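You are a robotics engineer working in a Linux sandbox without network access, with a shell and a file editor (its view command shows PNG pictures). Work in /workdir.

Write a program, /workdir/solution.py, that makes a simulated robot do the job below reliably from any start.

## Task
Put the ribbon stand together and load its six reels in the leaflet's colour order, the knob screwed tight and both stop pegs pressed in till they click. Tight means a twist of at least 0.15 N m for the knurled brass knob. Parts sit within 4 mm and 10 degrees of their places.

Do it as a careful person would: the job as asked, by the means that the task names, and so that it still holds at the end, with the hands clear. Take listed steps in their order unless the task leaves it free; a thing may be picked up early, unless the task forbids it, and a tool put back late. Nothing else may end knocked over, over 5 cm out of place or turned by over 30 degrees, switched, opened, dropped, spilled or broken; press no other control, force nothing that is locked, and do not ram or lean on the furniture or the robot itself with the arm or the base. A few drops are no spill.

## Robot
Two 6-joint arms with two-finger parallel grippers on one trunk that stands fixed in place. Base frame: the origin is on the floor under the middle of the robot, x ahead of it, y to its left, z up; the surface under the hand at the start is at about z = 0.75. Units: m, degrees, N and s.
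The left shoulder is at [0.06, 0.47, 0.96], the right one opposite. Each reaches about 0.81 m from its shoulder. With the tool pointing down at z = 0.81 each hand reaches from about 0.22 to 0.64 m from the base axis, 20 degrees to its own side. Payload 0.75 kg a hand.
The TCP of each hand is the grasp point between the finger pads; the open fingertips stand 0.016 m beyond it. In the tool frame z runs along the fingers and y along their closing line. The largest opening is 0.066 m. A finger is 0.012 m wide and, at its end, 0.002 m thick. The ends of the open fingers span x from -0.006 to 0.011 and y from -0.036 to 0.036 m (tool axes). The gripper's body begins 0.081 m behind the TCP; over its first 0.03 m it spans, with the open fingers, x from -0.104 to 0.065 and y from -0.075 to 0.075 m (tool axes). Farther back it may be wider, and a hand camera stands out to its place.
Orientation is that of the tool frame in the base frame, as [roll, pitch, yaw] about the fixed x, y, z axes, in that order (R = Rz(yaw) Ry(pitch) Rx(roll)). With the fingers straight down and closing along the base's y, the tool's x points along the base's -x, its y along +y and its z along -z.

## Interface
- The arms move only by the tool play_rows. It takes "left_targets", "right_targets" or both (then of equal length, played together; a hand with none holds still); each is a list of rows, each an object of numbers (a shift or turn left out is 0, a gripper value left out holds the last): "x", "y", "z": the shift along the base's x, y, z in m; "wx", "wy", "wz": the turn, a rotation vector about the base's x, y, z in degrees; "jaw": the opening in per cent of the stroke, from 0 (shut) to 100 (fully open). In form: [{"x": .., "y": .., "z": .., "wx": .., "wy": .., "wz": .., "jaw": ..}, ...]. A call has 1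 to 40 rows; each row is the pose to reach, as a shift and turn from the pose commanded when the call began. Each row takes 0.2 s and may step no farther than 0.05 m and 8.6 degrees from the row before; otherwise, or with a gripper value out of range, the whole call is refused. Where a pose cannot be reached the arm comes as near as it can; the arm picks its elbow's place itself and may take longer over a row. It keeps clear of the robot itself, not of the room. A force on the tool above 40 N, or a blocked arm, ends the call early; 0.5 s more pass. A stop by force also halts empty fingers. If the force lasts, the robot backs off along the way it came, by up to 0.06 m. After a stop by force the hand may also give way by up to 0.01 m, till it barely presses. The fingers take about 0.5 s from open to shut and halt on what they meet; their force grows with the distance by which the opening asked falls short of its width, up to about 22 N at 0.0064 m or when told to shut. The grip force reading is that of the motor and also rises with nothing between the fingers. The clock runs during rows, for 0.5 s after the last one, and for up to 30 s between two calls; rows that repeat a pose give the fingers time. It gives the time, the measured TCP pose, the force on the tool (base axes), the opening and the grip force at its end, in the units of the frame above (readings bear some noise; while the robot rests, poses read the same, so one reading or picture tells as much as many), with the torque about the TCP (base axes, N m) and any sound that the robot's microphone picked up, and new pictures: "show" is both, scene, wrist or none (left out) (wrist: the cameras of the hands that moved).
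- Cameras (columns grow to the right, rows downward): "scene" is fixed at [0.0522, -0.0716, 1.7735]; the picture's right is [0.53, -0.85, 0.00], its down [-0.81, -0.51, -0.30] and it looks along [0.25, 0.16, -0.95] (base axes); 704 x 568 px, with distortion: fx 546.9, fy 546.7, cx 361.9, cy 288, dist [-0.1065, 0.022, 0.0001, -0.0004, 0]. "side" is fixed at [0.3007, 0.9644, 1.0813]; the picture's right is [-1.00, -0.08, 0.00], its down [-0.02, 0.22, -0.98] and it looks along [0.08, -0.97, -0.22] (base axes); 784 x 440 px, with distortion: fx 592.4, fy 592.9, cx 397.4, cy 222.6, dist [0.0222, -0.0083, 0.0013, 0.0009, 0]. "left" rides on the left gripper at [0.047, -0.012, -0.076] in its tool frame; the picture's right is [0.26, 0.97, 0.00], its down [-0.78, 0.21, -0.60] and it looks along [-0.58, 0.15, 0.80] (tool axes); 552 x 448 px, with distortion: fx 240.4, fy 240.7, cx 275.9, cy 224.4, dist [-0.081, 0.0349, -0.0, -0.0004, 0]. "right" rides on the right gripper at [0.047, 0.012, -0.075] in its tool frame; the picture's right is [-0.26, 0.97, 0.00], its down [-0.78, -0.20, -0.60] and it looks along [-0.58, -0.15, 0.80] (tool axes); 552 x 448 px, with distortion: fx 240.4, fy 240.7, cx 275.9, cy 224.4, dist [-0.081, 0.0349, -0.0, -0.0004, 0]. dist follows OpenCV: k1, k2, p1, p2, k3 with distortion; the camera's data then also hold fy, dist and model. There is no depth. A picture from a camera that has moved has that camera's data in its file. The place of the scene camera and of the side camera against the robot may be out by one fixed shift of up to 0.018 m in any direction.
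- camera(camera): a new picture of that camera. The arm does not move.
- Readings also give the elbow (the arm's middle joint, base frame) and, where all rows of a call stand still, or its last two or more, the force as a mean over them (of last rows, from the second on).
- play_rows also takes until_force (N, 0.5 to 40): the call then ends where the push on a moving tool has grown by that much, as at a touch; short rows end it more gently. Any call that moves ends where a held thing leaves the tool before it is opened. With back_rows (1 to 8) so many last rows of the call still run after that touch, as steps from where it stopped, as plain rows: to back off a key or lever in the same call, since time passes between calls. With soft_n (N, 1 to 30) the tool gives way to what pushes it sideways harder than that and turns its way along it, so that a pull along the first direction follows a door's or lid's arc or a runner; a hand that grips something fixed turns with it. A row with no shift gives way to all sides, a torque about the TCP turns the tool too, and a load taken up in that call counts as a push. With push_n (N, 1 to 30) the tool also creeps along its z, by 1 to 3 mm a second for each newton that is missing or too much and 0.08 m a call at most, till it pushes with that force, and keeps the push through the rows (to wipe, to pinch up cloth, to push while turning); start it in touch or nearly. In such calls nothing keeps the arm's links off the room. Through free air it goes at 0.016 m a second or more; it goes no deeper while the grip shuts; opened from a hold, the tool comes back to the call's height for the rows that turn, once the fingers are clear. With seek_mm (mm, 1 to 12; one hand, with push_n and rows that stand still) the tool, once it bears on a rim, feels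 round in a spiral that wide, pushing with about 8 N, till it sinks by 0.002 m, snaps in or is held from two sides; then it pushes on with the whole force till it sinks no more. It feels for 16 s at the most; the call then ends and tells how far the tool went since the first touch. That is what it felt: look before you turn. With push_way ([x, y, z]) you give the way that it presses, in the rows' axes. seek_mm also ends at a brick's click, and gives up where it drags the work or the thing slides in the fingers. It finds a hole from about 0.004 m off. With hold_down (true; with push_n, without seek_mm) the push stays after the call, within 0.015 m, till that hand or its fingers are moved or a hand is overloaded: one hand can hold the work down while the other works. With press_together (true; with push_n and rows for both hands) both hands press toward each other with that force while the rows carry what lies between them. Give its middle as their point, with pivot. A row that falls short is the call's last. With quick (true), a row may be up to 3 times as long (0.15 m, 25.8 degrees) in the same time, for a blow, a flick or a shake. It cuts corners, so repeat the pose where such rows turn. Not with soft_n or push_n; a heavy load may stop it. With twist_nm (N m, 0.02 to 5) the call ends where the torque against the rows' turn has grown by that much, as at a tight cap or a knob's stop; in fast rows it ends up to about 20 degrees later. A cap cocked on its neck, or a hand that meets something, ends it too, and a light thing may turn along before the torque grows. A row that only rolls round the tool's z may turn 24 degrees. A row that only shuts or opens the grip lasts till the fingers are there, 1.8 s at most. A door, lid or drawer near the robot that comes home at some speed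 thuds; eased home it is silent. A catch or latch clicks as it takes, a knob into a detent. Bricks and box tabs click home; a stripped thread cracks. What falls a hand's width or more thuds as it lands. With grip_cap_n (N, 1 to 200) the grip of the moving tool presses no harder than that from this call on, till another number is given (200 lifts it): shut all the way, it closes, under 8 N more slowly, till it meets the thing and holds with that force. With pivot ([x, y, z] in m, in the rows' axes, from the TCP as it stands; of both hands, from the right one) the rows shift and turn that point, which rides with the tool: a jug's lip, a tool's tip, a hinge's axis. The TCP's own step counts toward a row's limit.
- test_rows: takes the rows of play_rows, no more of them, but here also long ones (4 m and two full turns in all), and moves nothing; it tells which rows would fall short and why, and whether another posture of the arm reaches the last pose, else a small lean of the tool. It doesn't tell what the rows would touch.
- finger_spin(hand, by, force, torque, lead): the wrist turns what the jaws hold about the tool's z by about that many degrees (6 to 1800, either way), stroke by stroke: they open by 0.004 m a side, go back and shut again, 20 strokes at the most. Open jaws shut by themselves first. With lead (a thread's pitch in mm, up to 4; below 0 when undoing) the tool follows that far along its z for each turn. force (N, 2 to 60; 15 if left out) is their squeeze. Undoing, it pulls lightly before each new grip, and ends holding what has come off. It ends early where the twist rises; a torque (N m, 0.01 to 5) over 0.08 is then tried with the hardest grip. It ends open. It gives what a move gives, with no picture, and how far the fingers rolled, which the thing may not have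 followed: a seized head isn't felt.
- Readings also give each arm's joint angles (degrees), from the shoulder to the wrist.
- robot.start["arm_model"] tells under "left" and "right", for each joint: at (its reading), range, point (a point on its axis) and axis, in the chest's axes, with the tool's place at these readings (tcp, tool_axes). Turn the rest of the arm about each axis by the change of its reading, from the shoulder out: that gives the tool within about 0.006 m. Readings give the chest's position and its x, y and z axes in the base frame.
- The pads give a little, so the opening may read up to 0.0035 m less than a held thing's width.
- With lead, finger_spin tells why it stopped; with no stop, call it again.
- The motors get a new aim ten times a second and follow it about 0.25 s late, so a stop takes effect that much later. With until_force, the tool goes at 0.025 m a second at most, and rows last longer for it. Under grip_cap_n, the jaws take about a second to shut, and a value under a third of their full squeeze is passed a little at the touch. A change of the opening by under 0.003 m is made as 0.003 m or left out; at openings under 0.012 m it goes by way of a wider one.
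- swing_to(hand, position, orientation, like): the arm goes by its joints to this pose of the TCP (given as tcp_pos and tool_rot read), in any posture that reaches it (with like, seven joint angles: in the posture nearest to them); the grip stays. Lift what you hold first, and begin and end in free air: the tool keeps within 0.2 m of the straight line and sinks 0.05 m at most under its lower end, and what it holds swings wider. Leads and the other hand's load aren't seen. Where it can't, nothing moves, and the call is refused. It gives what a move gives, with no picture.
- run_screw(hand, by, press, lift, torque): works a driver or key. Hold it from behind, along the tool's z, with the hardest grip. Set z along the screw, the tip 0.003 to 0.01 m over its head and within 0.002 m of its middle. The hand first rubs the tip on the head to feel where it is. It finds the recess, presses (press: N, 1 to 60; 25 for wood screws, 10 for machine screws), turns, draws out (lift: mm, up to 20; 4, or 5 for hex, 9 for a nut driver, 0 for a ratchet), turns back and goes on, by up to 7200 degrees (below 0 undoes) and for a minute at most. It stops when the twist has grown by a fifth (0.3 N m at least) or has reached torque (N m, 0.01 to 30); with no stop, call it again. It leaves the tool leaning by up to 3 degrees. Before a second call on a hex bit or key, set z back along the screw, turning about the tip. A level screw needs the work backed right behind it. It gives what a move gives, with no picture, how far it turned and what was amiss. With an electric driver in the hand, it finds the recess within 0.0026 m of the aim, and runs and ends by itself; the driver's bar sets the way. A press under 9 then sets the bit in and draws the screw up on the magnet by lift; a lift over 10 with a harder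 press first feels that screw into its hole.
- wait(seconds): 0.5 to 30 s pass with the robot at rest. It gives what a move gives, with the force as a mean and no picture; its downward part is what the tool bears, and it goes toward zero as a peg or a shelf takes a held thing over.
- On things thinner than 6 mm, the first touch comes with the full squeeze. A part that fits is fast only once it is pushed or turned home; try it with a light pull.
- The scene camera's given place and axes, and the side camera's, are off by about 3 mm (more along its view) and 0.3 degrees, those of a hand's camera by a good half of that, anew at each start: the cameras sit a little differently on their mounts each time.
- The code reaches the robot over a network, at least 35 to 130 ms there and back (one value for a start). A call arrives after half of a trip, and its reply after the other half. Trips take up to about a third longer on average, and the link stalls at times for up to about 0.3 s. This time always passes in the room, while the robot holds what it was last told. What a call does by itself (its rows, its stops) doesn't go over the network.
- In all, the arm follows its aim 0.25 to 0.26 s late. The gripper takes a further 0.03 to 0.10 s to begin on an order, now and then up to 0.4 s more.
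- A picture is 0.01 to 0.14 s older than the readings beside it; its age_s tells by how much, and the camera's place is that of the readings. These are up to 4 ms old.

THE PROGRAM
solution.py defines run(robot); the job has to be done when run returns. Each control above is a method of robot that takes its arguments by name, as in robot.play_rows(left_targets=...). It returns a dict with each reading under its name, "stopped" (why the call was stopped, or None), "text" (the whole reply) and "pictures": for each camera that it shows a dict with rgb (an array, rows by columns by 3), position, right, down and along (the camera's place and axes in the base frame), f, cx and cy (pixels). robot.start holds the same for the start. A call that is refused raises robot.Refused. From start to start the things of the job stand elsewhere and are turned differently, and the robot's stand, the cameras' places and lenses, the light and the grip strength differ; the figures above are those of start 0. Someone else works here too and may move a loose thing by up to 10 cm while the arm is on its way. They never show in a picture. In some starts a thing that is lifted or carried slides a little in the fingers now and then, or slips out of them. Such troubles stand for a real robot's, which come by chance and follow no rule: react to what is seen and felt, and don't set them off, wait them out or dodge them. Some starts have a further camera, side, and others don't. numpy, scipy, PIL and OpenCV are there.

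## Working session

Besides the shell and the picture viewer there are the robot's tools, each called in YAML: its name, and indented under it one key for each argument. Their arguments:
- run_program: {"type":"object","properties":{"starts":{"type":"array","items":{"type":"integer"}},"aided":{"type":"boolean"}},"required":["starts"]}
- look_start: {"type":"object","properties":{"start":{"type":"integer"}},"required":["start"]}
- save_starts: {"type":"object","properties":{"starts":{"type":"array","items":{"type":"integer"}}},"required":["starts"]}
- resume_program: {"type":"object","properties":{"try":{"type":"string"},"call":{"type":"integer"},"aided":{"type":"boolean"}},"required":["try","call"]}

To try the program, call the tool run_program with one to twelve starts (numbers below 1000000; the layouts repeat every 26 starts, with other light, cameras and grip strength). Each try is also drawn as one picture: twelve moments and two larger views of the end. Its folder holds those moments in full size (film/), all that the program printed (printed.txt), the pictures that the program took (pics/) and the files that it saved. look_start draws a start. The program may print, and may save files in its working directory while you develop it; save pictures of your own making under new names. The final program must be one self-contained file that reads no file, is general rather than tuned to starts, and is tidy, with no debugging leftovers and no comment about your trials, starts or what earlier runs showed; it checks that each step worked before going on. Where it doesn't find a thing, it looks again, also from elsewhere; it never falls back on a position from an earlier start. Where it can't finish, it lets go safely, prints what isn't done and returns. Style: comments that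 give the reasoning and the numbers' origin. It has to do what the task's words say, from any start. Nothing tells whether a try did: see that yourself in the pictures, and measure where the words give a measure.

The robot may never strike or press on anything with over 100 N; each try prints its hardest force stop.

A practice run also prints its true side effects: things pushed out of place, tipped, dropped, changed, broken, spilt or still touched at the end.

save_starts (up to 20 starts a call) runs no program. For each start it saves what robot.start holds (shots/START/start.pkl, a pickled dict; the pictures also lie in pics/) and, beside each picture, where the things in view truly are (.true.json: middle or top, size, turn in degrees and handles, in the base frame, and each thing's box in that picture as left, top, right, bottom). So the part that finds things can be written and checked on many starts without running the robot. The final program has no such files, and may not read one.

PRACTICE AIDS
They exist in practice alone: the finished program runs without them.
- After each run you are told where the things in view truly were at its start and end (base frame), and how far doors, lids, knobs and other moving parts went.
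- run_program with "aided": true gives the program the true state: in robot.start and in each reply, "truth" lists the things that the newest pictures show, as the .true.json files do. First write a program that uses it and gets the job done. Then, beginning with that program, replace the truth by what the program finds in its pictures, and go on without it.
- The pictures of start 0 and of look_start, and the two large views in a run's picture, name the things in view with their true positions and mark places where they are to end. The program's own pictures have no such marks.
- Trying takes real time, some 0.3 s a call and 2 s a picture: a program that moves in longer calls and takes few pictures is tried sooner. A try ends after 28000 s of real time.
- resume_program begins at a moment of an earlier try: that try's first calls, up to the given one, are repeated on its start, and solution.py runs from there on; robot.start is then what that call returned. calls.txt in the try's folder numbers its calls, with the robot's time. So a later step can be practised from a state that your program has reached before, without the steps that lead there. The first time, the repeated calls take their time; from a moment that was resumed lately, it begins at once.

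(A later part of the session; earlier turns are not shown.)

```bash
cd /workdir; cat src/f_cell.py src/h_hand.py
```

```text
# ---------------------------------------------------------------------------
# The work cell: the link to the robot, and what is known of the things in it.
# ---------------------------------------------------------------------------
# Hand poses (for the left; x, y, z, turn, tilt, way of tilt) that show the table from all
# sides and turn every joint a good deal, so that their offsets can be told apart.
VIEWS = ((0.30, 0.30, 0.96, -25, 0, 0), (0.27, 0.08, 0.95, 0, 25, -30), (0.47, 0.18, 0.97, -165, 0, 0),
         (0.45, 0.28, 0.96, -100, 30, -90), (0.42, 0.20, 0.96, 90, 55, -90))


class Moved(Trouble):
    """A part was seen, but not where it was expected."""


class Cell:
    def __init__(self, robot):
        self.robot = robot
        self.arms = [Arm(self, hand, robot.start) for hand in SIDE]
        self.stand, self.bar = Thing("stand", STAND, "walnut"), Thing("cross bar", BAR, "beech")
        self.knob, self.block = Thing("knob", KNOB, "brass"), Thing("spare block", BLOCK, "beech")
        self.reels = {colour: Thing(f"{colour} reel", REEL, colour) for colour in RIBBONS}
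        self.pegs = [Thing("stop peg", PEG, "walnut") for _ in range(2)]
        # Large and telling things come first; each that is found is ruled out for the next.
        self.parts = [self.stand, *self.reels.values(), self.bar, self.block, self.knob, *self.pegs]
        self.leaflet, self.platform = Thing("leaflet", LEAFLET), Thing("platform", PLATFORM, place=np.eye(4))
        self.order = None
        self.clicks = 0
        self.scene_error = np.eye(4)
        # The cells of the table, and how far each lies from anything but bare table and from unknown things.
        self.top = np.ones(CELLS.shape[:2], bool)
        self.bare = np.zeros(CELLS.shape[:2])
        self.clutter = np.ones(CELLS.shape[:2])

    def call(self, control, **arguments):
        try:
            reply = getattr(self.robot, control)(**arguments)
        except self.robot.Refused as refusal:
            raise Refusal(f"{control} was refused: {refusal}") from None
        self.clicks += any(line.startswith("heard") and "snap" in line for line in reply["text"].splitlines())
        if "left_tcp_pos" in reply:
            for arm in self.arms:
                arm.read(reply)
        return reply

    def known(self, *but):
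        """The things whose place is known, but for those named."""
        return [thing for thing in (self.platform, self.leaflet, *self.parts)
                if thing.known and not any(thing is other for other in but)]

    def held(self, arm):
        return next((part for part in self.parts if part.carrier is arm), None)

    def obstacles(self, *but, also=()):
        """All known things but those named and those that a hand carries."""
        return Obstacles([thing for thing in (*self.known(*but), *also) if not any(map(thing.rides, self.arms))],
                         self.clutter)

    def loose(self):
        """The parts that lie on the table and are still to go on the stand."""
        return [part for part in self.known(self.stand) if part.kind.opening and part.carrier is None]

    def travel(self, arm, q, jaw=None):
        load = [np.column_stack([moved_balls(inv(arm.pose) @ part.pose, part.shape.balls), part.shape.balls[:, 3]])
                for part in self.parts if part.rides(arm)]
        arm.travel(q, self.obstacles(), np.vstack(load + [np.zeros((0, 4))]), jaw)

    def park(self, arm):
        if np.abs(arm.q - PARKED).max() > 5.0:
            self.travel(arm, PARKED)

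    def move(self, arm, T, jaw=None):
        """Send a hand to a pose in free air. Only one arm works at a time, so they never meet."""
        for other in self.arms:
            if other is not arm:
                self.park(other)
        q = arm.posture(T)
        if q is None:
            raise Trouble(f"the {arm.hand} arm can't reach its goal")
        self.travel(arm, q, jaw)

    # -- Looking from afar --------------------------------------------------
    def scene_picture(self):
        for arm in self.arms:
            self.park(arm)
        picture = Picture(self.call("camera", camera="scene")["pictures"]["scene"])
        picture.place = picture.place @ self.scene_error
        picture.table = table_colour([picture])
        return picture

    def tour(self, arm, lift=0.0):
        """Pictures from the five views, each raised till the hand has 4 cm of room."""
        side = SIDE[arm.hand]
        for x, y, z, turn, tilt, way in VIEWS:
            T = pose(rot(np.cross(heading(side * way), UP) * tilt) @ tool_turn(side * turn), (x, side * y, z + lift))
            for _ in range(6):
                if self.obstacles(self.platform).clearance(*arm.balls(arm.margins(T)[0], STROKE)).min() < 0.04:
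                    T = shifted(T, 0.01 * UP)
            if arm.posture(T) is not None:
                self.move(arm, T, None if self.held(arm) else STROKE)
                yield arm.look()

    def find(self, picture, part):
        """Look for a part all over the table, in the way that it lay before and then in all others."""
        fit = (search(picture, part, self.known(part), [part.rest], self.top)
               or search(picture, part, self.known(part), [rest for rest in part.kind.rests if rest is not part.rest], self.top))
        if fit:
            before = part.local
            part.rest, part.missing = fit.rest, False
            part.put(part.levelled(fit.pose))
            # Reels may hide the stand's label by now, and nobody turns the stand right round.
            if part is self.stand and self.bar.rides(part) and before[:3, 0] @ part.pose[:3, 0] < 0:
                part.put(turned(part.pose, rot_z(180)))
        return bool(fit)

    def survey(self, picture=None):
        """Bring the places of all loose parts up to date, and map the free table."""
        picture = picture or self.scene_picture()
        self.top = table_top(picture)
        if self.order is None:
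            self.order, self.leaflet.local = read_leaflet(picture) or (None, None)
        loose = [part for part in self.parts if part.carrier is None]
        for part in loose:
            if part.known:
                fit = fit_thing(picture, part, [part.pose], ON_TABLE, 0.0, self.known(part))
                part.missing = (fit.share < 0.6 or gap(fit.pose, part.pose)[0] > 0.008
                                or colour_match(picture, part, fit.pose) < 0.15)
        for part in loose:
            if not part.known:
                self.find(picture, part)
        self.map_table(picture)

    def map_table(self, picture):
        lit, bare = bare_cells(picture)
        parts = [part for part in self.known(self.platform, self.leaflet) if not any(map(part.rides, self.arms))]
        # The parts stand on bare table; 8 mm round them belong to their blurred edges.
        bare = (bare & self.top) | ndimage.binary_dilation(covered(picture, parts), iterations=4)
        self.bare = GRID * ndimage.distance_transform_edt(ndimage.binary_closing(bare, iterations=2))
        clutter = ndimage.binary_opening(lit & ~bare, iterations=3)
        self.clutter = GRID * ndimage.distance_transform_edt(~clutter)

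    def require(self, *parts):
        """Make sure that the parts and the leaflet are found; the hands look where the scene camera can't."""
        def wanting():
            return [thing for thing in (self.leaflet, *parts) if not thing.known]

        for arm in self.arms:
            for picture in self.tour(arm) if wanting() and arm.table is not None else ():
                if self.order is None:
                    self.order, self.leaflet.local = read_leaflet(picture) or (None, None)
                for part in parts:
                    if not part.known:
                        self.find(picture, part)
                if not wanting():
                    break
        if wanting():
            raise Trouble(f"the {wanting()[0].name} is not to be seen")

    # -- The joints' offsets ------------------------------------------------
    def calibrate(self):
        """Find each joint's offset, each hand camera's seat and the scene camera's error.

        All three cameras look at the same parts; the errors are those that make them agree.
        """
        scene = self.scene_picture()
        self.survey(scene)
        views = []
        for arm in self.arms:
            pictures = list(self.tour(arm))
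            if not arm.find_mount(pictures):
                raise Trouble(f"the {arm.hand} camera does not make out its fingers")
            arm.table = table_colour(pictures)
            views += [(arm, picture) for picture in pictures]
        given = scene.place @ inv(self.scene_error)
        for rough in (True, False):
            marks = self.landmarks(scene, None, False)
            for arm, picture in views:
                marks += self.landmarks(arm.place(picture), arm, rough)
            misses = self.adjust(marks, given)
            scene.place = given @ self.scene_error
            for part in self.parts:
                part.missing = True
            self.survey(scene)
        for arm in self.arms:
            agreeing = {id(mark.picture) for mark, miss in zip(marks, misses) if mark.arm is arm and miss < 2.5}
            if len(agreeing) < 3:
                raise Trouble(f"the {arm.hand} camera does not agree with the others")

    def landmarks(self, picture, arm, rough):
        """Where the picture shows the reels' middles and two points each of the bar and the stand."""
        marks = []
        for part in (self.stand, self.bar, *self.reels.values()):
            if not part.known:
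                continue
            if rough:
                near = np.linalg.norm((CELLS - part.pose[:3, 3])[..., :2], axis=-1) < 0.09
                fit = search(picture, part, self.known(part), [part.rest], near, rough=True)
            else:
                fit = fit_thing(picture, part, [part.pose], ON_TABLE * (2, 2, 1, 1, 1, 3), 0.01, self.known(part))
            if fit and fit.share > 0.7 and fit.amount > (25 if part.kind is REEL else 60):
                way = np.sign(fit.pose[:3, 0] @ part.pose[:3, 0])
                for x in (0.0,) if part.kind is REEL else (-0.07, 0.07):
                    marks.append(Landmark((part.name, x), apply(part.pose, (x, 0, 0))[:2], part.rest.pose[2, 3],
                                          arm, picture, apply(fit.X, (way * x, 0, 0))))
        return marks

    def adjust(self, marks, given):
        """Solve for the errors and the landmarks' places together; gives each sighting's miss in its own scatter."""
        keys = list(dict.fromkeys(mark.key for mark in marks))
        places = np.array([next(mark.place for mark in marks if mark.key == key) for key in keys])
        # Joints read up to 6 degrees out; the scene camera sits 0.3 degrees and up to 2 cm off.
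        scatter = np.concatenate([np.full(12, 3.0), np.radians(np.full(3, 0.3)), np.full(3, 0.012)])

        def misses(values):
            rows = []
            for mark in marks:
                if mark.arm is None:
                    camera = twist(given, values[12:18])
                else:
                    offset = values[:12].reshape(2, 6)[self.arms.index(mark.arm)]
                    camera = forward(mark.arm.hand, mark.picture.q + offset)[0] @ mark.arm.mount
                point = np.append(values[18:].reshape(-1, 2)[keys.index(mark.key)], TABLE + mark.height)
                miss = frame(mark.seen, (1, 0, 0)).T @ ((point - camera[:3, 3]) @ camera[:3, :3] - mark.seen)
                # Across its ray a sighting is good to 2 mm; along it, it rests on the apparent size.
                rows.append(miss / (0.002, 0.002, 0.002 + 6 * norm(mark.seen) ** 2 / mark.picture.f))
            return np.array(rows)

        def residuals(values, weights):
            return np.concatenate([(misses(values) * weights[:, None]).ravel(), values[:18] / scatter])

        values = np.concatenate([arm.offset for arm in self.arms] + [np.zeros(6), places.ravel()])
        weights = np.ones(len(marks))
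        # Wrong sightings lose their weight step by step.
        for leeway in (8.0, 4.0, 2.5, 2.5):
            values = least_squares(residuals, values, args=(weights,), x_scale="jac", max_nfev=8).x
            sizes = np.linalg.norm(misses(values), axis=1)
            weights = 1 / (1 + (sizes / leeway) ** 2)
        for arm, offset in zip(self.arms, values[:12].reshape(2, 6)):
            arm.offset = offset
        self.scene_error = twist(np.eye(4), values[12:18])
        return sizes

    # -- Looking closely ----------------------------------------------------
    def watch(self, picture, part, reach, pivot=(0, 0, 0)):
        """Take a loose part's place from a close picture, seeking it as far as `reach`; a plan bears half of that."""
        before = part.pose
        # From afar a peg is a few pixels, and shadows mislead about which way it points.
        turns = part.rest.turns if part.kind is PEG and reach > 0.01 else (0,)
        fit = fit_thing(picture, part, [turned(before, rot_z(turn)) for turn in turns], ON_TABLE, reach, self.known(part))
        # In the hand's own shadow colours mislead; clear edges at the very place are proof enough.
        sure = part.kind is STAND or fit.share > 0.65 and gap(fit.pose, before)[0] < 0.006
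        if fit.share > part.kind.share and (sure or colour_match(picture, part, fit.pose) > 0.1):
            part.put(part.levelled(fit.pose, pivot))
            if norm(apply(part.pose, pivot) - apply(before, pivot)) < reach / 2 + 0.004 and gap(part.pose, before)[1] < 25.0:
                return
        else:
            part.missing = True
        raise Moved(f"the {part.name} is not where it was")

    def check_grip(self, arm, part=None):
        part = part or self.held(arm)
        if not part.kind.widths[0] < arm.width < part.kind.widths[1]:
            if part.carrier is arm:
                part.lose()
            raise Trouble(f"the {part.name} is not in the fingers")

    def measure_hold(self, arm, picture):
        """Find how the part lies in the fingers, since it may slide; tells whether the picture shows it."""
        self.check_grip(arm)
        part = self.held(arm)
        others, axes = self.known(part), arm.pose[:3, :3]
        if part.kind is PEG:
            # The margin round the fingers would hide most of a peg. Its pin is a mirror and its head
            # looks alike at any tilt, so the tilt stays as it was when the peg lay on the table.
            fit = fit_thing(picture.showing(picture.rgb), part, [part.pose], IN_HAND * (0.05, 0.02, 0.05, 1, 0.5, 1),
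                            0.004, others, axes)
            fit.pose[:3, :3] = part.pose[:3, :3]
        else:
            fit = fit_thing(picture, part, [part.pose], IN_HAND, 0.0, others, axes)
            if fit.share <= part.kind.share:
                guesses = [turned(part.pose, rot(axes[:, 1] * turn)) for turn in (0, -15, 15)]
                fit = fit_thing(picture, part, guesses, 3 * IN_HAND, 0.006, others, axes)
        if fit.share > part.kind.share:
            part.put(fit.pose, arm)
        return fit.share > part.kind.share


Landmark = namedtuple("Landmark", "key place height arm picture seen")


# ---------------------------------------------------------------------------
# Handling: taking parts up, laying them down, and moving the stand.
# ---------------------------------------------------------------------------
class Handler:
    def __init__(self, cell):
        self.cell, self.planner = cell, Planner(cell)

    def grip(self, part, grasp):
        """Come in along the fingers, looking twice on the way, and grip the part."""
        cell, arm, held = self.cell, grasp.arm, grasp.hold.part
        middle = apply(inv(held), GRIP) * UP        # the point of the part's axis between the pads

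        def tool(back):
            return part.pose @ inv(held) @ pose(None, (0, 0, -back))

        part.put(grasp.site)
        self.planner.failures[part, arm, id(grasp.hold)] += 1
        cell.move(arm, tool(STANDOFF), part.kind.opening)
        arm.way_out = arm.pose
        for back, reach in ((0.03, 0.02), (0.0, 0.004)):
            cell.watch(arm.look(), part, reach, middle)
            arm.settle(tool(back), way=arm.pose[:3, 2], within=0.001, tries=3)
            if gap(arm.pose, tool(back))[0] > 0.005:
                raise Trouble(f"the {arm.hand} hand does not get to the {part.name}")
        arm.set_jaw(0.0, 4)
        # The pads centre the part and square it; about their closing line it stays as it lay.
        lay = inv(arm.pose) @ part.pose
        shift = (apply(lay, middle) - apply(held, middle)) * (1, 0, 1)
        turn = rot_y(rotvec(lay[:3, :3] @ held[:3, :3].T)[1])
        part.put(arm.pose @ turned(shifted(held, shift), turn, middle), arm)
        part.askew = False
        cell.check_grip(arm)
        self.planner.failures[part, arm, id(grasp.hold)] -= 1

    def pick(self, part, grasp):
        arm = grasp.arm
        self.grip(part, grasp)
        arm.way_out = shifted(arm.pose, LIFT * UP)
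        arm.withdraw()
        self.cell.measure_hold(arm, arm.look())

    def slide_stand(self, grasp, run):
        """At long reach the shoulder can't lift the stand, so it slides. Aiming 12 mm high takes off most of its weight."""
        arm, stand = grasp.arm, self.cell.stand
        self.grip(stand, grasp)
        tools = run @ inv(stand.rest.at(*stand.pose[:2, 3], stand.yaw())) @ arm.pose
        try:
            legs = [arm.line(shifted(A, 0.012 * UP), shifted(B, 0.012 * UP), 0.008) for A, B in zip(tools, tools[1:])]
            if not all(legs):
                self.planner.failures[stand, arm, id(grasp.hold)] += 5
                raise Trouble(f"the {arm.hand} arm can't slide the stand that way")
            arm.follow(sum(legs, []))
            arm.glide(tools[-1])
        finally:
            arm.relax()
            stand.put(stand.rest.at(*stand.pose[:2, 3], stand.yaw()))
            self.let_go(arm, STAND.opening, arm.pose @ pose(None, (0, 0, -STANDOFF)))

    def put_down(self, arm, site):
        """Lower the held part at a site till the table bears it, and let go."""
        cell, part = self.cell, self.cell.held(arm)

        def tool(up):
            T = site @ inv(part.local)
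            tips = np.vstack([apply(T, on_finger(FINGER_BLADE, sign, arm.width)) for sign in (-1, 1)])
            return shifted(T, (up + max(0.0, TABLE + 0.002 - tips[:, 2].min())) * UP)

        cell.move(arm, tool(LIFT))
        cell.measure_hold(arm, arm.look())
        arm.way_out = arm.pose
        arm.glide(tool(0.01), rest=0)
        # The table's height is known to some 1.5 mm, and the soft arm takes up that much.
        arm.glide(tool(-0.0015), 0.003)
        arm.relax()
        part.put(part.levelled(shifted(part.pose, (site[2, 3] - part.pose[2, 3]) * UP)))
        self.let_go(arm, part.kind.opening, arm.pose @ pose(None, (0, 0, -STANDOFF)))

    def let_go(self, arm, opening, way_out):
        arm.way_out = way_out
        arm.set_jaw(opening)
        arm.withdraw()

    def set_down(self, arm, onward=None):
        """Find a site for the held part, as it lies in the fingers now, and put it there."""
        part = self.cell.held(arm)
        for held, next_ in product((part.local, part.rest.holds[0].part), (onward, None)):
            _, _, site = self.planner.lay_down(part, [Grasp(0.0, arm, None, Hold(held, 0.0, False))], next_)
            if site is not None:
                part.put(arm.pose @ held, arm)
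                return self.put_down(arm, site)
        raise Trouble(f"there is no room for the {part.name}")

    def lay_aside(self, part, avoid, run=()):
        """Move a part off the stand's run, to where it can still be taken when something stands as `avoid` says."""
        _, grasp, site = self.planner.lay_down(part, self.planner.grasps(part), None, avoid, run)
        if grasp is None:
            self.planner.failures[part] += 1
            raise Trouble(f"the {part.name} can't be moved out of the way")
        self.pick(part, grasp)
        self.put_down(grasp.arm, site)
        self.cell.survey()

    def fetch(self, part, way):
        """Get the part into a hand so that it can go its way; gives the arm and the turn that suits the way best.

        No hand reaches all of the table and both ends of the bar, so the part may be handed over by way of the table.
        """
        cell, planner = self.cell, self.planner
        for _ in range(6):
            if part.carrier is None:
                cell.require(part)
                _, grasp, site = planner.fetch(part, way)
                if grasp is None:
                    self.free(part)
                    continue
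                try:
                    self.pick(part, grasp)
                except Moved:
                    if part.missing:
                        raise
                    # The hand has seen how it lies now.
                    grasp.arm.withdraw()
                    continue
                if site is not None:
                    self.put_down(grasp.arm, site)
                    cell.survey()
                    continue
            arm = part.carrier
            cost, end = planner.best_turn(arm, way, part.local)
            suits = any(hold.final and hold.near(part.local) for hold in part.rest.holds)
            if np.isfinite(cost) and suits and not part.askew:
                return arm, end[:3, :3]
            self.set_down(arm, planner.onward(part.rest, way))
            cell.survey()
        raise Trouble(f"no hand gets a good hold of the {part.name}")

    def free(self, part):
        """Clear away the nearest neighbour of a part that no hand can get at, or have the stand make room."""
        room = Thing("room", Kind(Shape().rod(2, (0, 0, 0), 0.02, 0.07, "card")), place=pose(None, part.pose[:3, 3]))
        near = [(other.shape.distance(apply(inv(other.pose), part.pose[:3, 3])), other)
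                for other in self.cell.loose() if other is not part and self.planner.grasps(other)]
        distance, other = min(near, key=lambda entry: entry[0], default=(np.inf, None))
        if self.planner.gaps(self.cell.stand.pose, part) < min(distance, 0.05) and part not in self.planner.hemmed_in:
            self.planner.hemmed_in.append(part)
            raise Trouble(f"the stand hems in the {part.name}")
        if distance > 0.1:
            raise Trouble(f"no hand can get at the {part.name}")
        self.lay_aside(other, [room])

    def place_stand(self, ways, bearable):
        """Slide the stand to where the ways are easy, if they cost more than `bearable` where it is."""
        cell, planner, stand = self.cell, self.planner, self.cell.stand
        for _ in range(12):
            cell.require(stand)
            cost = planner.work_costs(stand.pose[None], ways)[0]
            if cost <= bearable:
                return
            grasp, run, in_way = planner.stand_run(ways)
            if grasp is None:
                break
            if in_way:
                self.lay_aside(in_way[0], [Thing("room", LOADED, place=run[-1])], run[1:])
            else:
                self.slide_stand(grasp, run)
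                planner.hemmed_in.clear()
                cell.survey()
        if not np.isfinite(cost):
            raise Trouble("the stand can't be brought within reach of both hands")

    def clear_round_stand(self):
        """Move the parts that would be hard to get at once the stand is loaded."""
        room = [Thing("room", LOADED, place=self.cell.stand.pose)]
        for part in self.cell.loose():
            now, later = (min([grasp.cost for grasp in self.planner.grasps(part, avoid)] + [np.inf]) for avoid in ((), room))
            if later > now + RELAY_COST:
                self.lay_aside(part, room)
```

```bash
cd /workdir; cat src/i_job.py src/z_main.py
```

```text
# ---------------------------------------------------------------------------
# The job, in the leaflet's steps. Each step may be begun again after trouble.
# ---------------------------------------------------------------------------
Step = namedtuple("Step", "name way work")
PUSHING_TIP = vec(0.0094, 0, 0.016)     # the fingertips' edge that leads when the tilted hand pushes a reel
PRESSING_TIP = vec(-0.0004, 0, 0.016)   # and their other edge, which is then the lowest
REEL_SAG = BORE_RADIUS - ROD_RADIUS     # a reel hangs on the bar
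KNOB_HOLD = KNOB.rests[0].holds[0].part
# The knob's middle when 4 mm of the stud are inside it and its thread begins, and when it bears on the hub.
KNOB_PERCHED, KNOB_SEATED = STUD_TOP - 0.004 + KNOB_HEIGHT / 2, SEAT + HUB_HEIGHT + KNOB_HEIGHT / 2
KNOB_PITCH = 0.001
# A hole takes up a miss of about 1.5 mm, so a pin that misses is tried again that far to each side.
HOPS = [0.0015 * vec(x, y, 0) for x, y in ((0, 0), (1, 0), (-1, 0), (0, 1), (0, -1), (2, 0), (-2, 0),
                                          (1, 1), (-1, -1), (1, -1), (-1, 1))]
TIGHT = 0.23        # N m: the 0.15 that the task asks, 0.06 for the wrist's own friction, and some to spare


class Job(Handler):
    def steps(self):
        order = self.cell.order
        steps = [Step("cross bar", BAR_WAY, self.fit_bar), Step("knob", KNOB_WAY, self.fit_knob)]
        for (k, place), end in product(enumerate(REEL_PLACES), (-1, 1)):
            reel = self.cell.reels[order[3 + k] if end > 0 else order[2 - k]]
            steps.append(Step(reel.name, reel_way(end, place), partial(self.load_reel, reel, end, place)))
        return steps + [Step(f"{name} stop peg", peg_way(end), partial(self.fit_peg, end))
                        for name, end in (("first", -1), ("second", 1))]

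    def sight(self, arm, reach, pivot):
        """Measure the held part and the stand in one picture, so that the arm's own error drops out."""
        cell, picture = self.cell, arm.look()
        if cell.held(arm) and not cell.measure_hold(arm, picture):
            cell.held(arm).askew = True
            raise Trouble(f"the {cell.held(arm).name} can't be made out in the fingers")
        cell.watch(picture, cell.stand, reach, pivot)
        return picture

    def sight_end(self, arm, reach, end):
        """Like sight, and then go by the bar's end itself, which is nearer and what matters."""
        cell, bar, point = self.cell, self.cell.bar, vec(end * PEG_HOLE, 0, 0)
        picture = self.sight(arm, reach, point + BAR_AXIS * UP)
        fit = fit_part(picture, bar.shape, bar.pose, vec(0.1, 0.1, 0.3, 0.0015, 0.0015, 0.001),
                       bodies=[(thing.shape, thing.pose) for thing in cell.known(bar)], axes=bar.pose[:3, :3])
        if fit.share > bar.kind.share:
            cell.stand.put(shifted(cell.stand.pose, apply(fit.pose, point) - apply(bar.pose, point)))
        return picture

    def seen_on_stand(self, picture, part, guesses, spread):
        """Where the picture shows a part that sits on the stand, in the stand's axes."""
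        stand = self.cell.stand
        fit = fit_thing(picture, part, guesses, spread, 0.0, self.cell.known(part), stand.pose[:3, :3])
        if fit.share < part.kind.share:
            raise Trouble(f"the {part.name} can't be made out on the stand")
        return inv(stand.pose) @ fit.pose

    def best_hand(self, way):
        """The arm and the turn for going back to a part that is on the stand already."""
        options = [(*self.planner.best_turn(arm, way, way.kind.rests[0].holds[0].part), arm) for arm in self.cell.arms]
        _, end, arm = min(options, key=lambda option: option[0])
        return arm, end[:3, :3]

    def feel_in(self, arm, mouth, tip, beside):
        """Lower the held part's point `tip` 3 mm past the pose `mouth`, where a pin meets its hole.

        The part's distance from the camera is uncertain by 4 mm; a touch `beside` the mouth settles it.
        Gives a function that tells the tip's height over the mouth.
        """
        part = self.cell.held(arm)

        def tool(shift):
            return mouth @ pose(None, shift - tip) @ inv(part.local)

        def height():
            return (apply(part.pose, tip) - mouth[:3, 3])[2]

        # A picture can't tell well how a touch has tilted the part, so it gets one round for each grip.
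        part.askew = True
        if not arm.feel(shifted(tool(0.007 * UP), beside), apply(part.local, tip), 0.012):
            raise Trouble(f"the {part.name} does not meet the stand")
        sight_line = apply(part.pose, tip) - (arm.pose @ arm.mount)[:3, 3]
        part.put(shifted(part.pose, -height() / sight_line[2] * sight_line), arm)
        for shift in HOPS:
            arm.glide(shifted(arm.pose, (0.004 - height()) * UP), 0.003)
            arm.feel(tool(shift + 0.002 * UP), apply(part.local, tip), 0.006)
            # A hole may be snug: 6 N take a peg's pin only 2 to 5 mm in, but beside the hole they take it nowhere.
            for force in (6, 6, 9, 9):
                if height() < -0.003 or arm.press(apply(part.local, tip), force)[2] > -0.0005 and height() > -0.0015:
                    break
            if height() < -0.003:
                return height
        raise Trouble(f"the {part.name} does not go on")

    # -- Bar and knob -------------------------------------------------------
    def onto_stud(self, arm, turn, thickness):
        """Look at the stud from either side of the held part, and feel the part's hole onto it."""
        cell, stand, part = self.cell, self.cell.stand, self.cell.held(arm)
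        top, underside = STUD_TOP * UP, -thickness / 2 * UP

        def tool(aside, up):
            return stand.pose @ pose(turn, top) @ pose(None, (0, aside, up) - underside) @ inv(part.local)

        cell.move(arm, tool(0, 0.03))
        arm.way_out = arm.pose
        self.sight(arm, 0.02, top)
        peeks = []
        for aside in (PEEK, -PEEK):
            arm.glide(tool(aside, 0.012))
            self.sight(arm, 0.004, top)
            peeks.append(stand.pose)
        stand.put(between(*peeks, 0.5))
        arm.way_out = tool(0, 0.03)
        mouth = stand.pose @ pose(turn, top)
        return self.feel_in(arm, mouth, underside, -0.007 * mouth[:3, 1])

    def fit_bar(self):
        cell, bar = self.cell, self.cell.bar
        if bar.carrier is cell.stand:
            return
        arm, turn = self.fetch(bar, BAR_WAY)
        height = self.onto_stud(arm, turn, HUB_HEIGHT)
        # Let go any higher, the bar cocks on the stud; so it is pressed onto its seat. If it lands on a cheek,
        # it is lifted a little and tried farther to one side, or turned.
        middle, across, seat = bar.local[:3, 3], cell.stand.pose[:3, 1], SEAT - STUD_TOP
        arm.glide(shifted(arm.pose, (seat - height()) * UP), 0.003)
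        for aside, wiggle in ((0, 0), (-0.002, 0), (0.003, 0), (-0.001, 2.5), (0, -5)):
            if aside or wiggle:
                arm.glide(turned(shifted(arm.pose, 0.003 * UP + aside * across), rot_z(wiggle), middle), 0.003)
            for force in (6, 6, 9, 12):
                if arm.press(middle, force)[2] > -0.0005 and height() < seat + 0.002:
                    break
            if height() < seat + 0.002:
                break
        arm.relax()
        self.sight(arm, 0.004, STUD_TOP * UP)
        # From above, heights read up to 4 mm too large; on top of the cheeks the bar would be 6 mm higher still.
        x, y, z = (inv(cell.stand.pose) @ bar.pose)[:3, 3]
        if math.hypot(x, y) > 0.003 or z > BAR_AXIS + 0.0055:
            raise Trouble("the cross bar does not reach its seat")
        bar.put(cell.stand.pose @ pose(None, BAR_AXIS * UP), cell.stand)
        self.let_go(arm, BAR.opening, arm.way_out)

    def fit_knob(self):
        cell, stand, knob = self.cell, self.cell.stand, self.cell.knob
        if knob.carrier is stand:
            arm, turn = self.best_hand(KNOB_WAY)
            cell.move(arm, stand.pose @ pose(turn, (STUD_TOP + 0.04) * UP) @ inv(KNOB_HOLD), KNOB.opening)
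            arm.way_out = arm.pose
            self.sight(arm, 0.02, STUD_TOP * UP)
        else:
            arm, turn = self.fetch(knob, KNOB_WAY)
            self.onto_stud(arm, turn, KNOB_HEIGHT)
            arm.relax()
            knob.put(stand.pose @ pose(None, KNOB_PERCHED * UP), stand)
            self.wind(arm)
        if not knob.firm:
            self.screw_knob(arm)
        self.let_go(arm, KNOB.opening, arm.way_out)
        # The bar had 2.5 degrees of play between the cheeks; now it is fast.
        picture = self.sight(arm, 0.01, STUD_TOP * UP)
        bar = self.seen_on_stand(picture, cell.bar, [cell.bar.pose], vec(0.2, 0.2, 2.0, 0.002, 0.002, 0.002))
        cell.bar.put(stand.pose @ pose(rot_z(bearing(bar[:3, 0])), BAR_AXIS * UP), stand)
        cell.bar.firm = True

    def screw_knob(self, arm):
        """A fingertip that catches on the hub could feign the stop, so two more grips must find the knob tight."""
        knob, stops = self.cell.knob, 0
        for _ in range(18):
            self.regrip(arm)
            stops = stops + 1 if (self.tighten if stops else self.wind)(arm) else 0
            if stops == 3:
                knob.local, knob.firm = pose(None, KNOB_SEATED * UP), True
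                return
        raise Trouble("the knob does not come tight")

    def regrip(self, arm):
        """Open, roll the wrist back to the start of its range, and shut again with the knob in the middle of the pads."""
        knob = self.cell.knob
        arm.set_jaw(KNOB.opening)
        arm.roll(165 * SIDE[arm.hand] - arm.aim[5], 20)
        for _ in range(2):
            self.sight(arm, 0.01, STUD_TOP * UP)
            R = frame(-UP, arm.pose[:3, 0])
            T = pose(R, knob.pose[:3, 3] - R @ KNOB_HOLD[:3, 3])
            far = gap(arm.pose, T)[0] > 0.006
            arm.settle(T, within=0.001, tries=3)
            if not far:
                break
        arm.way_out = shifted(arm.pose, 0.04 * UP)
        arm.set_jaw(0.0)
        self.cell.check_grip(arm, knob)

    def wind(self, arm):
        """Turn the knob clockwise through the wrist's whole range; tells whether it has met the hub.

        The hand goes round the knob's axis, which lies 4 mm off its own, and bears down a little, or the stand would walk.
        """
        knob, T, before, stopped = self.cell.knob, arm.pose, arm.q[5], False
        middle = (inv(T) @ knob.pose)[:3, 3] * (1, 0, 1)
        postures = [arm.posture(T @ turned(pose(None, KNOB_PITCH * turn / 360 * UP), rot_z(turn), middle))
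                    for turn in np.arange(7.0, 163.0 + SIDE[arm.hand] * before, 7.0)]
        postures = [q for q in postures if q is not None]
        while postures and not stopped:
            stopped = arm.play(arm.aims(postures[:23]), twist_nm=0.1, push_n=5)["stopped"]
            postures = postures[23:]
            self.cell.check_grip(arm, knob)
        arm.relax()
        knob.local = pose(None, max(KNOB_SEATED, knob.local[2, 3] - KNOB_PITCH * abs(arm.q[5] - before) / 360) * UP)
        return bool(stopped)

    def tighten(self, arm):
        """Turn on by 4 degrees at a time; tells whether the knob stands the twist that is asked.

        A stop on twist would turn the wrist back a little, and the knob with it. 8 N straight down
        keep the stand from turning, and the pads slip before anything can be harmed.
        """
        middle, firm = (inv(arm.pose) @ self.cell.knob.pose)[:3, 3] * (1, 0, 1), 0
        for _ in range(10):
            arm.press(middle, 8, arm.posture(arm.pose @ turned(np.eye(4), rot_z(4), middle)))
            firm += arm.torque[2] > TIGHT
            if firm == 2:
                break
        arm.relax()
        self.cell.check_grip(arm, self.cell.knob)
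        return firm > 0

    # -- Reels --------------------------------------------------------------
    def load_reel(self, reel, end, place):
        bar, way = self.cell.bar, reel_way(end, place)
        if reel.carrier is bar:
            held = REEL.rests[0].holds[0].part
            arm, turn = self.best_hand(way)
        else:
            arm, turn = self.fetch(reel, way)
            self.thread_reel(arm, turn, end)
            held = reel.local
            reel.put(bar.pose @ pose(turn, (0, 0, -REEL_SAG) + (inv(bar.pose) @ reel.pose)[:3, 3] * (1, 0, 0)), bar)
            arm.set_jaw(REEL.opening)
        self.push_reel(arm, reel, turn @ held[:3, :3].T, end, place)
        reel.firm = True

    def thread_reel(self, arm, turn, end):
        """The bar's chamfer takes up 2.8 mm. The reel goes on till its outer face is 11 mm past the bar's end."""
        cell, reel, tip = self.cell, self.cell.held(arm), vec(end * BAR_END, 0, BAR_AXIS)

        def tool(x, aside=np.zeros(3)):
            # In these pictures a reel seems 0.7 mm higher than it is.
            return cell.bar.pose @ pose(turn, (end * x, 0, 0.0007) + turn @ aside) @ inv(reel.local)

        cell.move(arm, tool(0.16))
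        arm.way_out = arm.pose
        self.sight(arm, 0.02, tip)
        # A hard shove would rock the stand and shift the reels on it, so the hand feels for the bar's end.
        for shift in HOPS[:7]:
            arm.glide(tool(0.134))
            self.sight(arm, 0.004, tip)
            if not arm.feel(tool(0.130, shift), reel.local[:3, 3], 0.010, -end * cell.bar.pose[:3, 0]):
                break
        else:
            raise Trouble(f"the {reel.name} does not find the bar's end")
        arm.glide(tool(0.090), 0.003)
        self.sight(arm, 0.004, tip)
        if norm((inv(cell.bar.pose) @ reel.pose)[:3, 3] - (end * 0.090, 0, 0)) > 0.005:
            raise Trouble(f"the {reel.name} does not go onto the bar")
        arm.relax()

    def push_reel(self, arm, reel, turn, end, place):
        """With the fingertips astride the bar, push the reel to its place; it can't be drawn back, so in stages."""
        cell, bar = self.cell, self.cell.bar
        along = end * bar.pose[:3, 0]

        def tool(x):
            """The hand that touches a reel whose middle is at x."""
            return bar.pose @ pose(turn, (end * (x + REEL_WIDTH / 2), 0, 0) - turn @ PUSHING_TIP)

        def put(x):
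            reel.local = pose(reel.local[:3, :3], (end * x, 0, -REEL_SAG))

        def measure():
            picture = self.sight(arm, 0.006, vec(end * place, 0, BAR_AXIS))
            guesses = [shifted(reel.pose, shift * along) for shift in (0.0, -0.004, 0.004, 0.008)]
            x = end * self.seen_on_stand(picture, reel, guesses, vec(2, 2, 2, 0.005, 0.0015, 0.0015))[0, 3]
            put(x)
            return x

        if arm.way_out is None:
            cell.move(arm, tool(0.125), 0.024)
            self.sight(arm, 0.02, vec(end * BAR_END, 0, BAR_AXIS))
        arm.way_out = tool(0.125)
        arm.glide(tool(end * reel.local[0, 3] + 0.015))
        arm.set_jaw(0.024)
        x = measure()
        if x > place + 0.002:
            goal = min(x - 0.001, place + 0.006)
            arm.glide(tool(goal), 0.004)
            put(goal)
            x = measure()
        # Once the fingertips touch the reel, it goes as far as they do.
        for _ in range(4):
            if x > place + 0.0015:
                arm.glide(shifted(arm.pose, (place + 0.0005 - x) * along), 0.002)
                put(place + 0.0005)
                x = measure()
        arm.withdraw()
        if x > place + 0.003:
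            raise Trouble(f"the {reel.name} stops {1000 * (x - place):.0f} mm short of its place")

    # -- Pegs ---------------------------------------------------------------
    def fit_peg(self, end):
        cell, way = self.cell, peg_way(end)
        peg = next((peg for peg in cell.pegs if peg.carrier is cell.bar and end * peg.local[0, 3] > 0), None)
        if peg is None:
            peg = min((peg for peg in cell.pegs if peg.carrier is not cell.bar),
                      key=lambda peg: -np.inf if peg.carrier else self.planner.fetch(peg, way)[0] if peg.known else np.inf)
            self.start_peg(*self.fetch(peg, way), end)
        if not peg.firm:
            self.press_peg(peg, end)
        peg.put(cell.bar.pose @ pose(peg.local[:3, :3], (end * PEG_HOLE, 0, ROD_RADIUS + PEG_HEAD / 2)), cell.bar)

    def start_peg(self, arm, turn, end):
        """Feel the pin into its hole, and press it as hard as the pads bear."""
        cell, bar, peg = self.cell, self.cell.bar, self.cell.held(arm)
        hole = vec(end * PEG_HOLE, 0, ROD_RADIUS)

        def tool(out, up):
            return bar.pose @ pose(turn, hole + (end * out, 0, up) - PEG_TIP) @ inv(peg.local)

        cell.move(arm, tool(0.02, 0.015))
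        arm.way_out = arm.pose
        self.sight_end(arm, 0.02, end)
        arm.settle(tool(0, 0.008), apply(peg.local, PEG_TIP), tries=2)
        arm.way_out = tool(0, 0.015)
        self.sight_end(arm, 0.004, end)
        height = self.feel_in(arm, bar.pose @ pose(turn, hole), PEG_TIP, 0.0045 * end * bar.pose[:3, 0])
        peg.firm = self.press_home(arm, apply(peg.local, PEG_TIP), PEG_PIN + height(), 22)
        if not peg.firm:
            # The hand also sinks when the pin slides off the bar, or the peg slides up between the pads.
            cell.check_grip(arm)
            picture = arm.look()
            fit = fit_thing(picture.showing(picture.rgb), peg, [shifted(peg.pose, slide * UP) for slide in (0.0, 0.003, 0.006)],
                            vec(0.1, 0.1, 0.1, 0.001, 0.001, 0.003), 0.0, cell.known(peg))
            peg.put(fit.pose, arm)
            if height() > -0.004 or norm((apply(inv(bar.pose) @ peg.pose, PEG_TIP) - hole)[:2]) > 0.004:
                raise Trouble("the stop peg has missed its hole")
        way_out = tool(0.03, 0.01)
        peg.put(bar.pose @ pose(turn, hole + max(height(), -PEG_PIN) * UP - PEG_TIP), bar)
        self.let_go(arm, PEG.opening, way_out)

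    def press_home(self, arm, tip, depth, most):
        """Press ever harder till it clicks, and tell whether it did. Going deeper than `depth` or sideways is a slip."""
        clicks, gone, force = self.cell.clicks, np.zeros(3), 8
        while self.cell.clicks == clicks and force <= most and norm(gone[:2]) < 0.0035 and -gone[2] < depth + 0.003:
            step = arm.press(tip, force)
            gone += step
            force += 3 * (step[2] > -0.0007)
        arm.relax()
        return self.cell.clicks > clicks

    def press_peg(self, peg, end):
        """Press on the head with the shut fingertips, which can push harder than the pads hold."""
        cell, bar = self.cell, self.cell.bar
        arm, turn = self.best_hand(peg_way(end))
        turn = turn @ PEG.rests[0].holds[1].part[:3, :3].T

        def tool(up):
            return bar.pose @ pose(turn, (end * PEG_HOLE, 0, ROD_RADIUS + PEG_HEAD + up) - turn @ PRESSING_TIP)

        cell.move(arm, tool(0.03), 0.0)
        arm.way_out = arm.pose
        self.sight_end(arm, 0.02, end)
        if not arm.feel(tool(PEG_PIN), PRESSING_TIP, PEG_PIN + 0.004):
            peg.lose()
            raise Trouble("the stop peg is not in its hole")
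        # From 30 N on the stand might tip.
        peg.firm = self.press_home(arm, PRESSING_TIP, arm.pose[2, 3] - tool(-0.002)[2, 3], 26)
        arm.withdraw()
        if not peg.firm:
            raise Trouble("the stop peg does not click")

    # -- Going through the steps --------------------------------------------
    def recover(self):
        """Take the hands back into free air; fingers that shouldn't hold anything open first."""
        for arm in self.cell.arms:
            if self.cell.held(arm):
                with suppress(Trouble):
                    self.cell.check_grip(arm)
            with suppress(Trouble):
                if arm.way_out is not None:
                    arm.relax()
                    if not self.cell.held(arm):
                        arm.set_jaw(arm.width + 0.012)
                    arm.withdraw()

    def attempt(self, name, work, tries=7):
        for _ in range(tries):
            try:
                return work()
            except Trouble as trouble:
                print(f"{name}: {trouble}")
                self.recover()
        raise Trouble(f"gave up at: {name}")

    def prepare(self, steps):
        """Look at the table afresh and see that the stand stands well for the steps that are left."""
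        cell = self.cell
        cell.survey()
        cell.require(cell.stand)
        ways, bare = [step.way for step in steps], cell.bar.carrier is not cell.stand
        awkward = self.planner.work_costs(cell.stand.pose[None], ways if bare else ways[:1])[0] > (4.0 if bare else 20.0)
        for arm in cell.arms:
            part = cell.held(arm)
            if part and (awkward or part.kind is not steps[0].way.kind or part.kind is REEL and part.name != steps[0].name):
                self.set_down(arm)
                cell.survey()
        if awkward:
            self.place_stand([way for way in ways if way.kind in (BAR, KNOB)] + END_WAYS, 4.0)
        if bare and not any(map(cell.held, cell.arms)):
            self.clear_round_stand()

    def do(self, steps):
        self.prepare(steps)
        steps[0].work()

    def finish(self):
        """Lay down whatever a hand still holds, and take the hands clear."""
        for arm in self.cell.arms:
            if self.cell.held(arm):
                self.attempt("letting go", partial(self.set_down, arm), 3)
        for arm in self.cell.arms:
            self.attempt("parking", partial(self.cell.park, arm), 3)


def run(robot):
    job, steps = Job(Cell(robot)), None
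    try:
        job.attempt("finding the arms' errors", job.cell.calibrate, 3)
        job.attempt("reading the leaflet", job.cell.require, 2)
        steps = job.steps()
        while steps:
            job.attempt(steps[0].name, partial(job.do, steps))
            steps.pop(0)
    except Trouble as trouble:
        print(trouble)
    with suppress(Trouble):
        job.finish()
    if steps == []:
        print("Done: the stand is together, loaded and pegged.")
    else:
        print("Not done:", ", ".join(step.name for step in steps) if steps else "all of the job")
```

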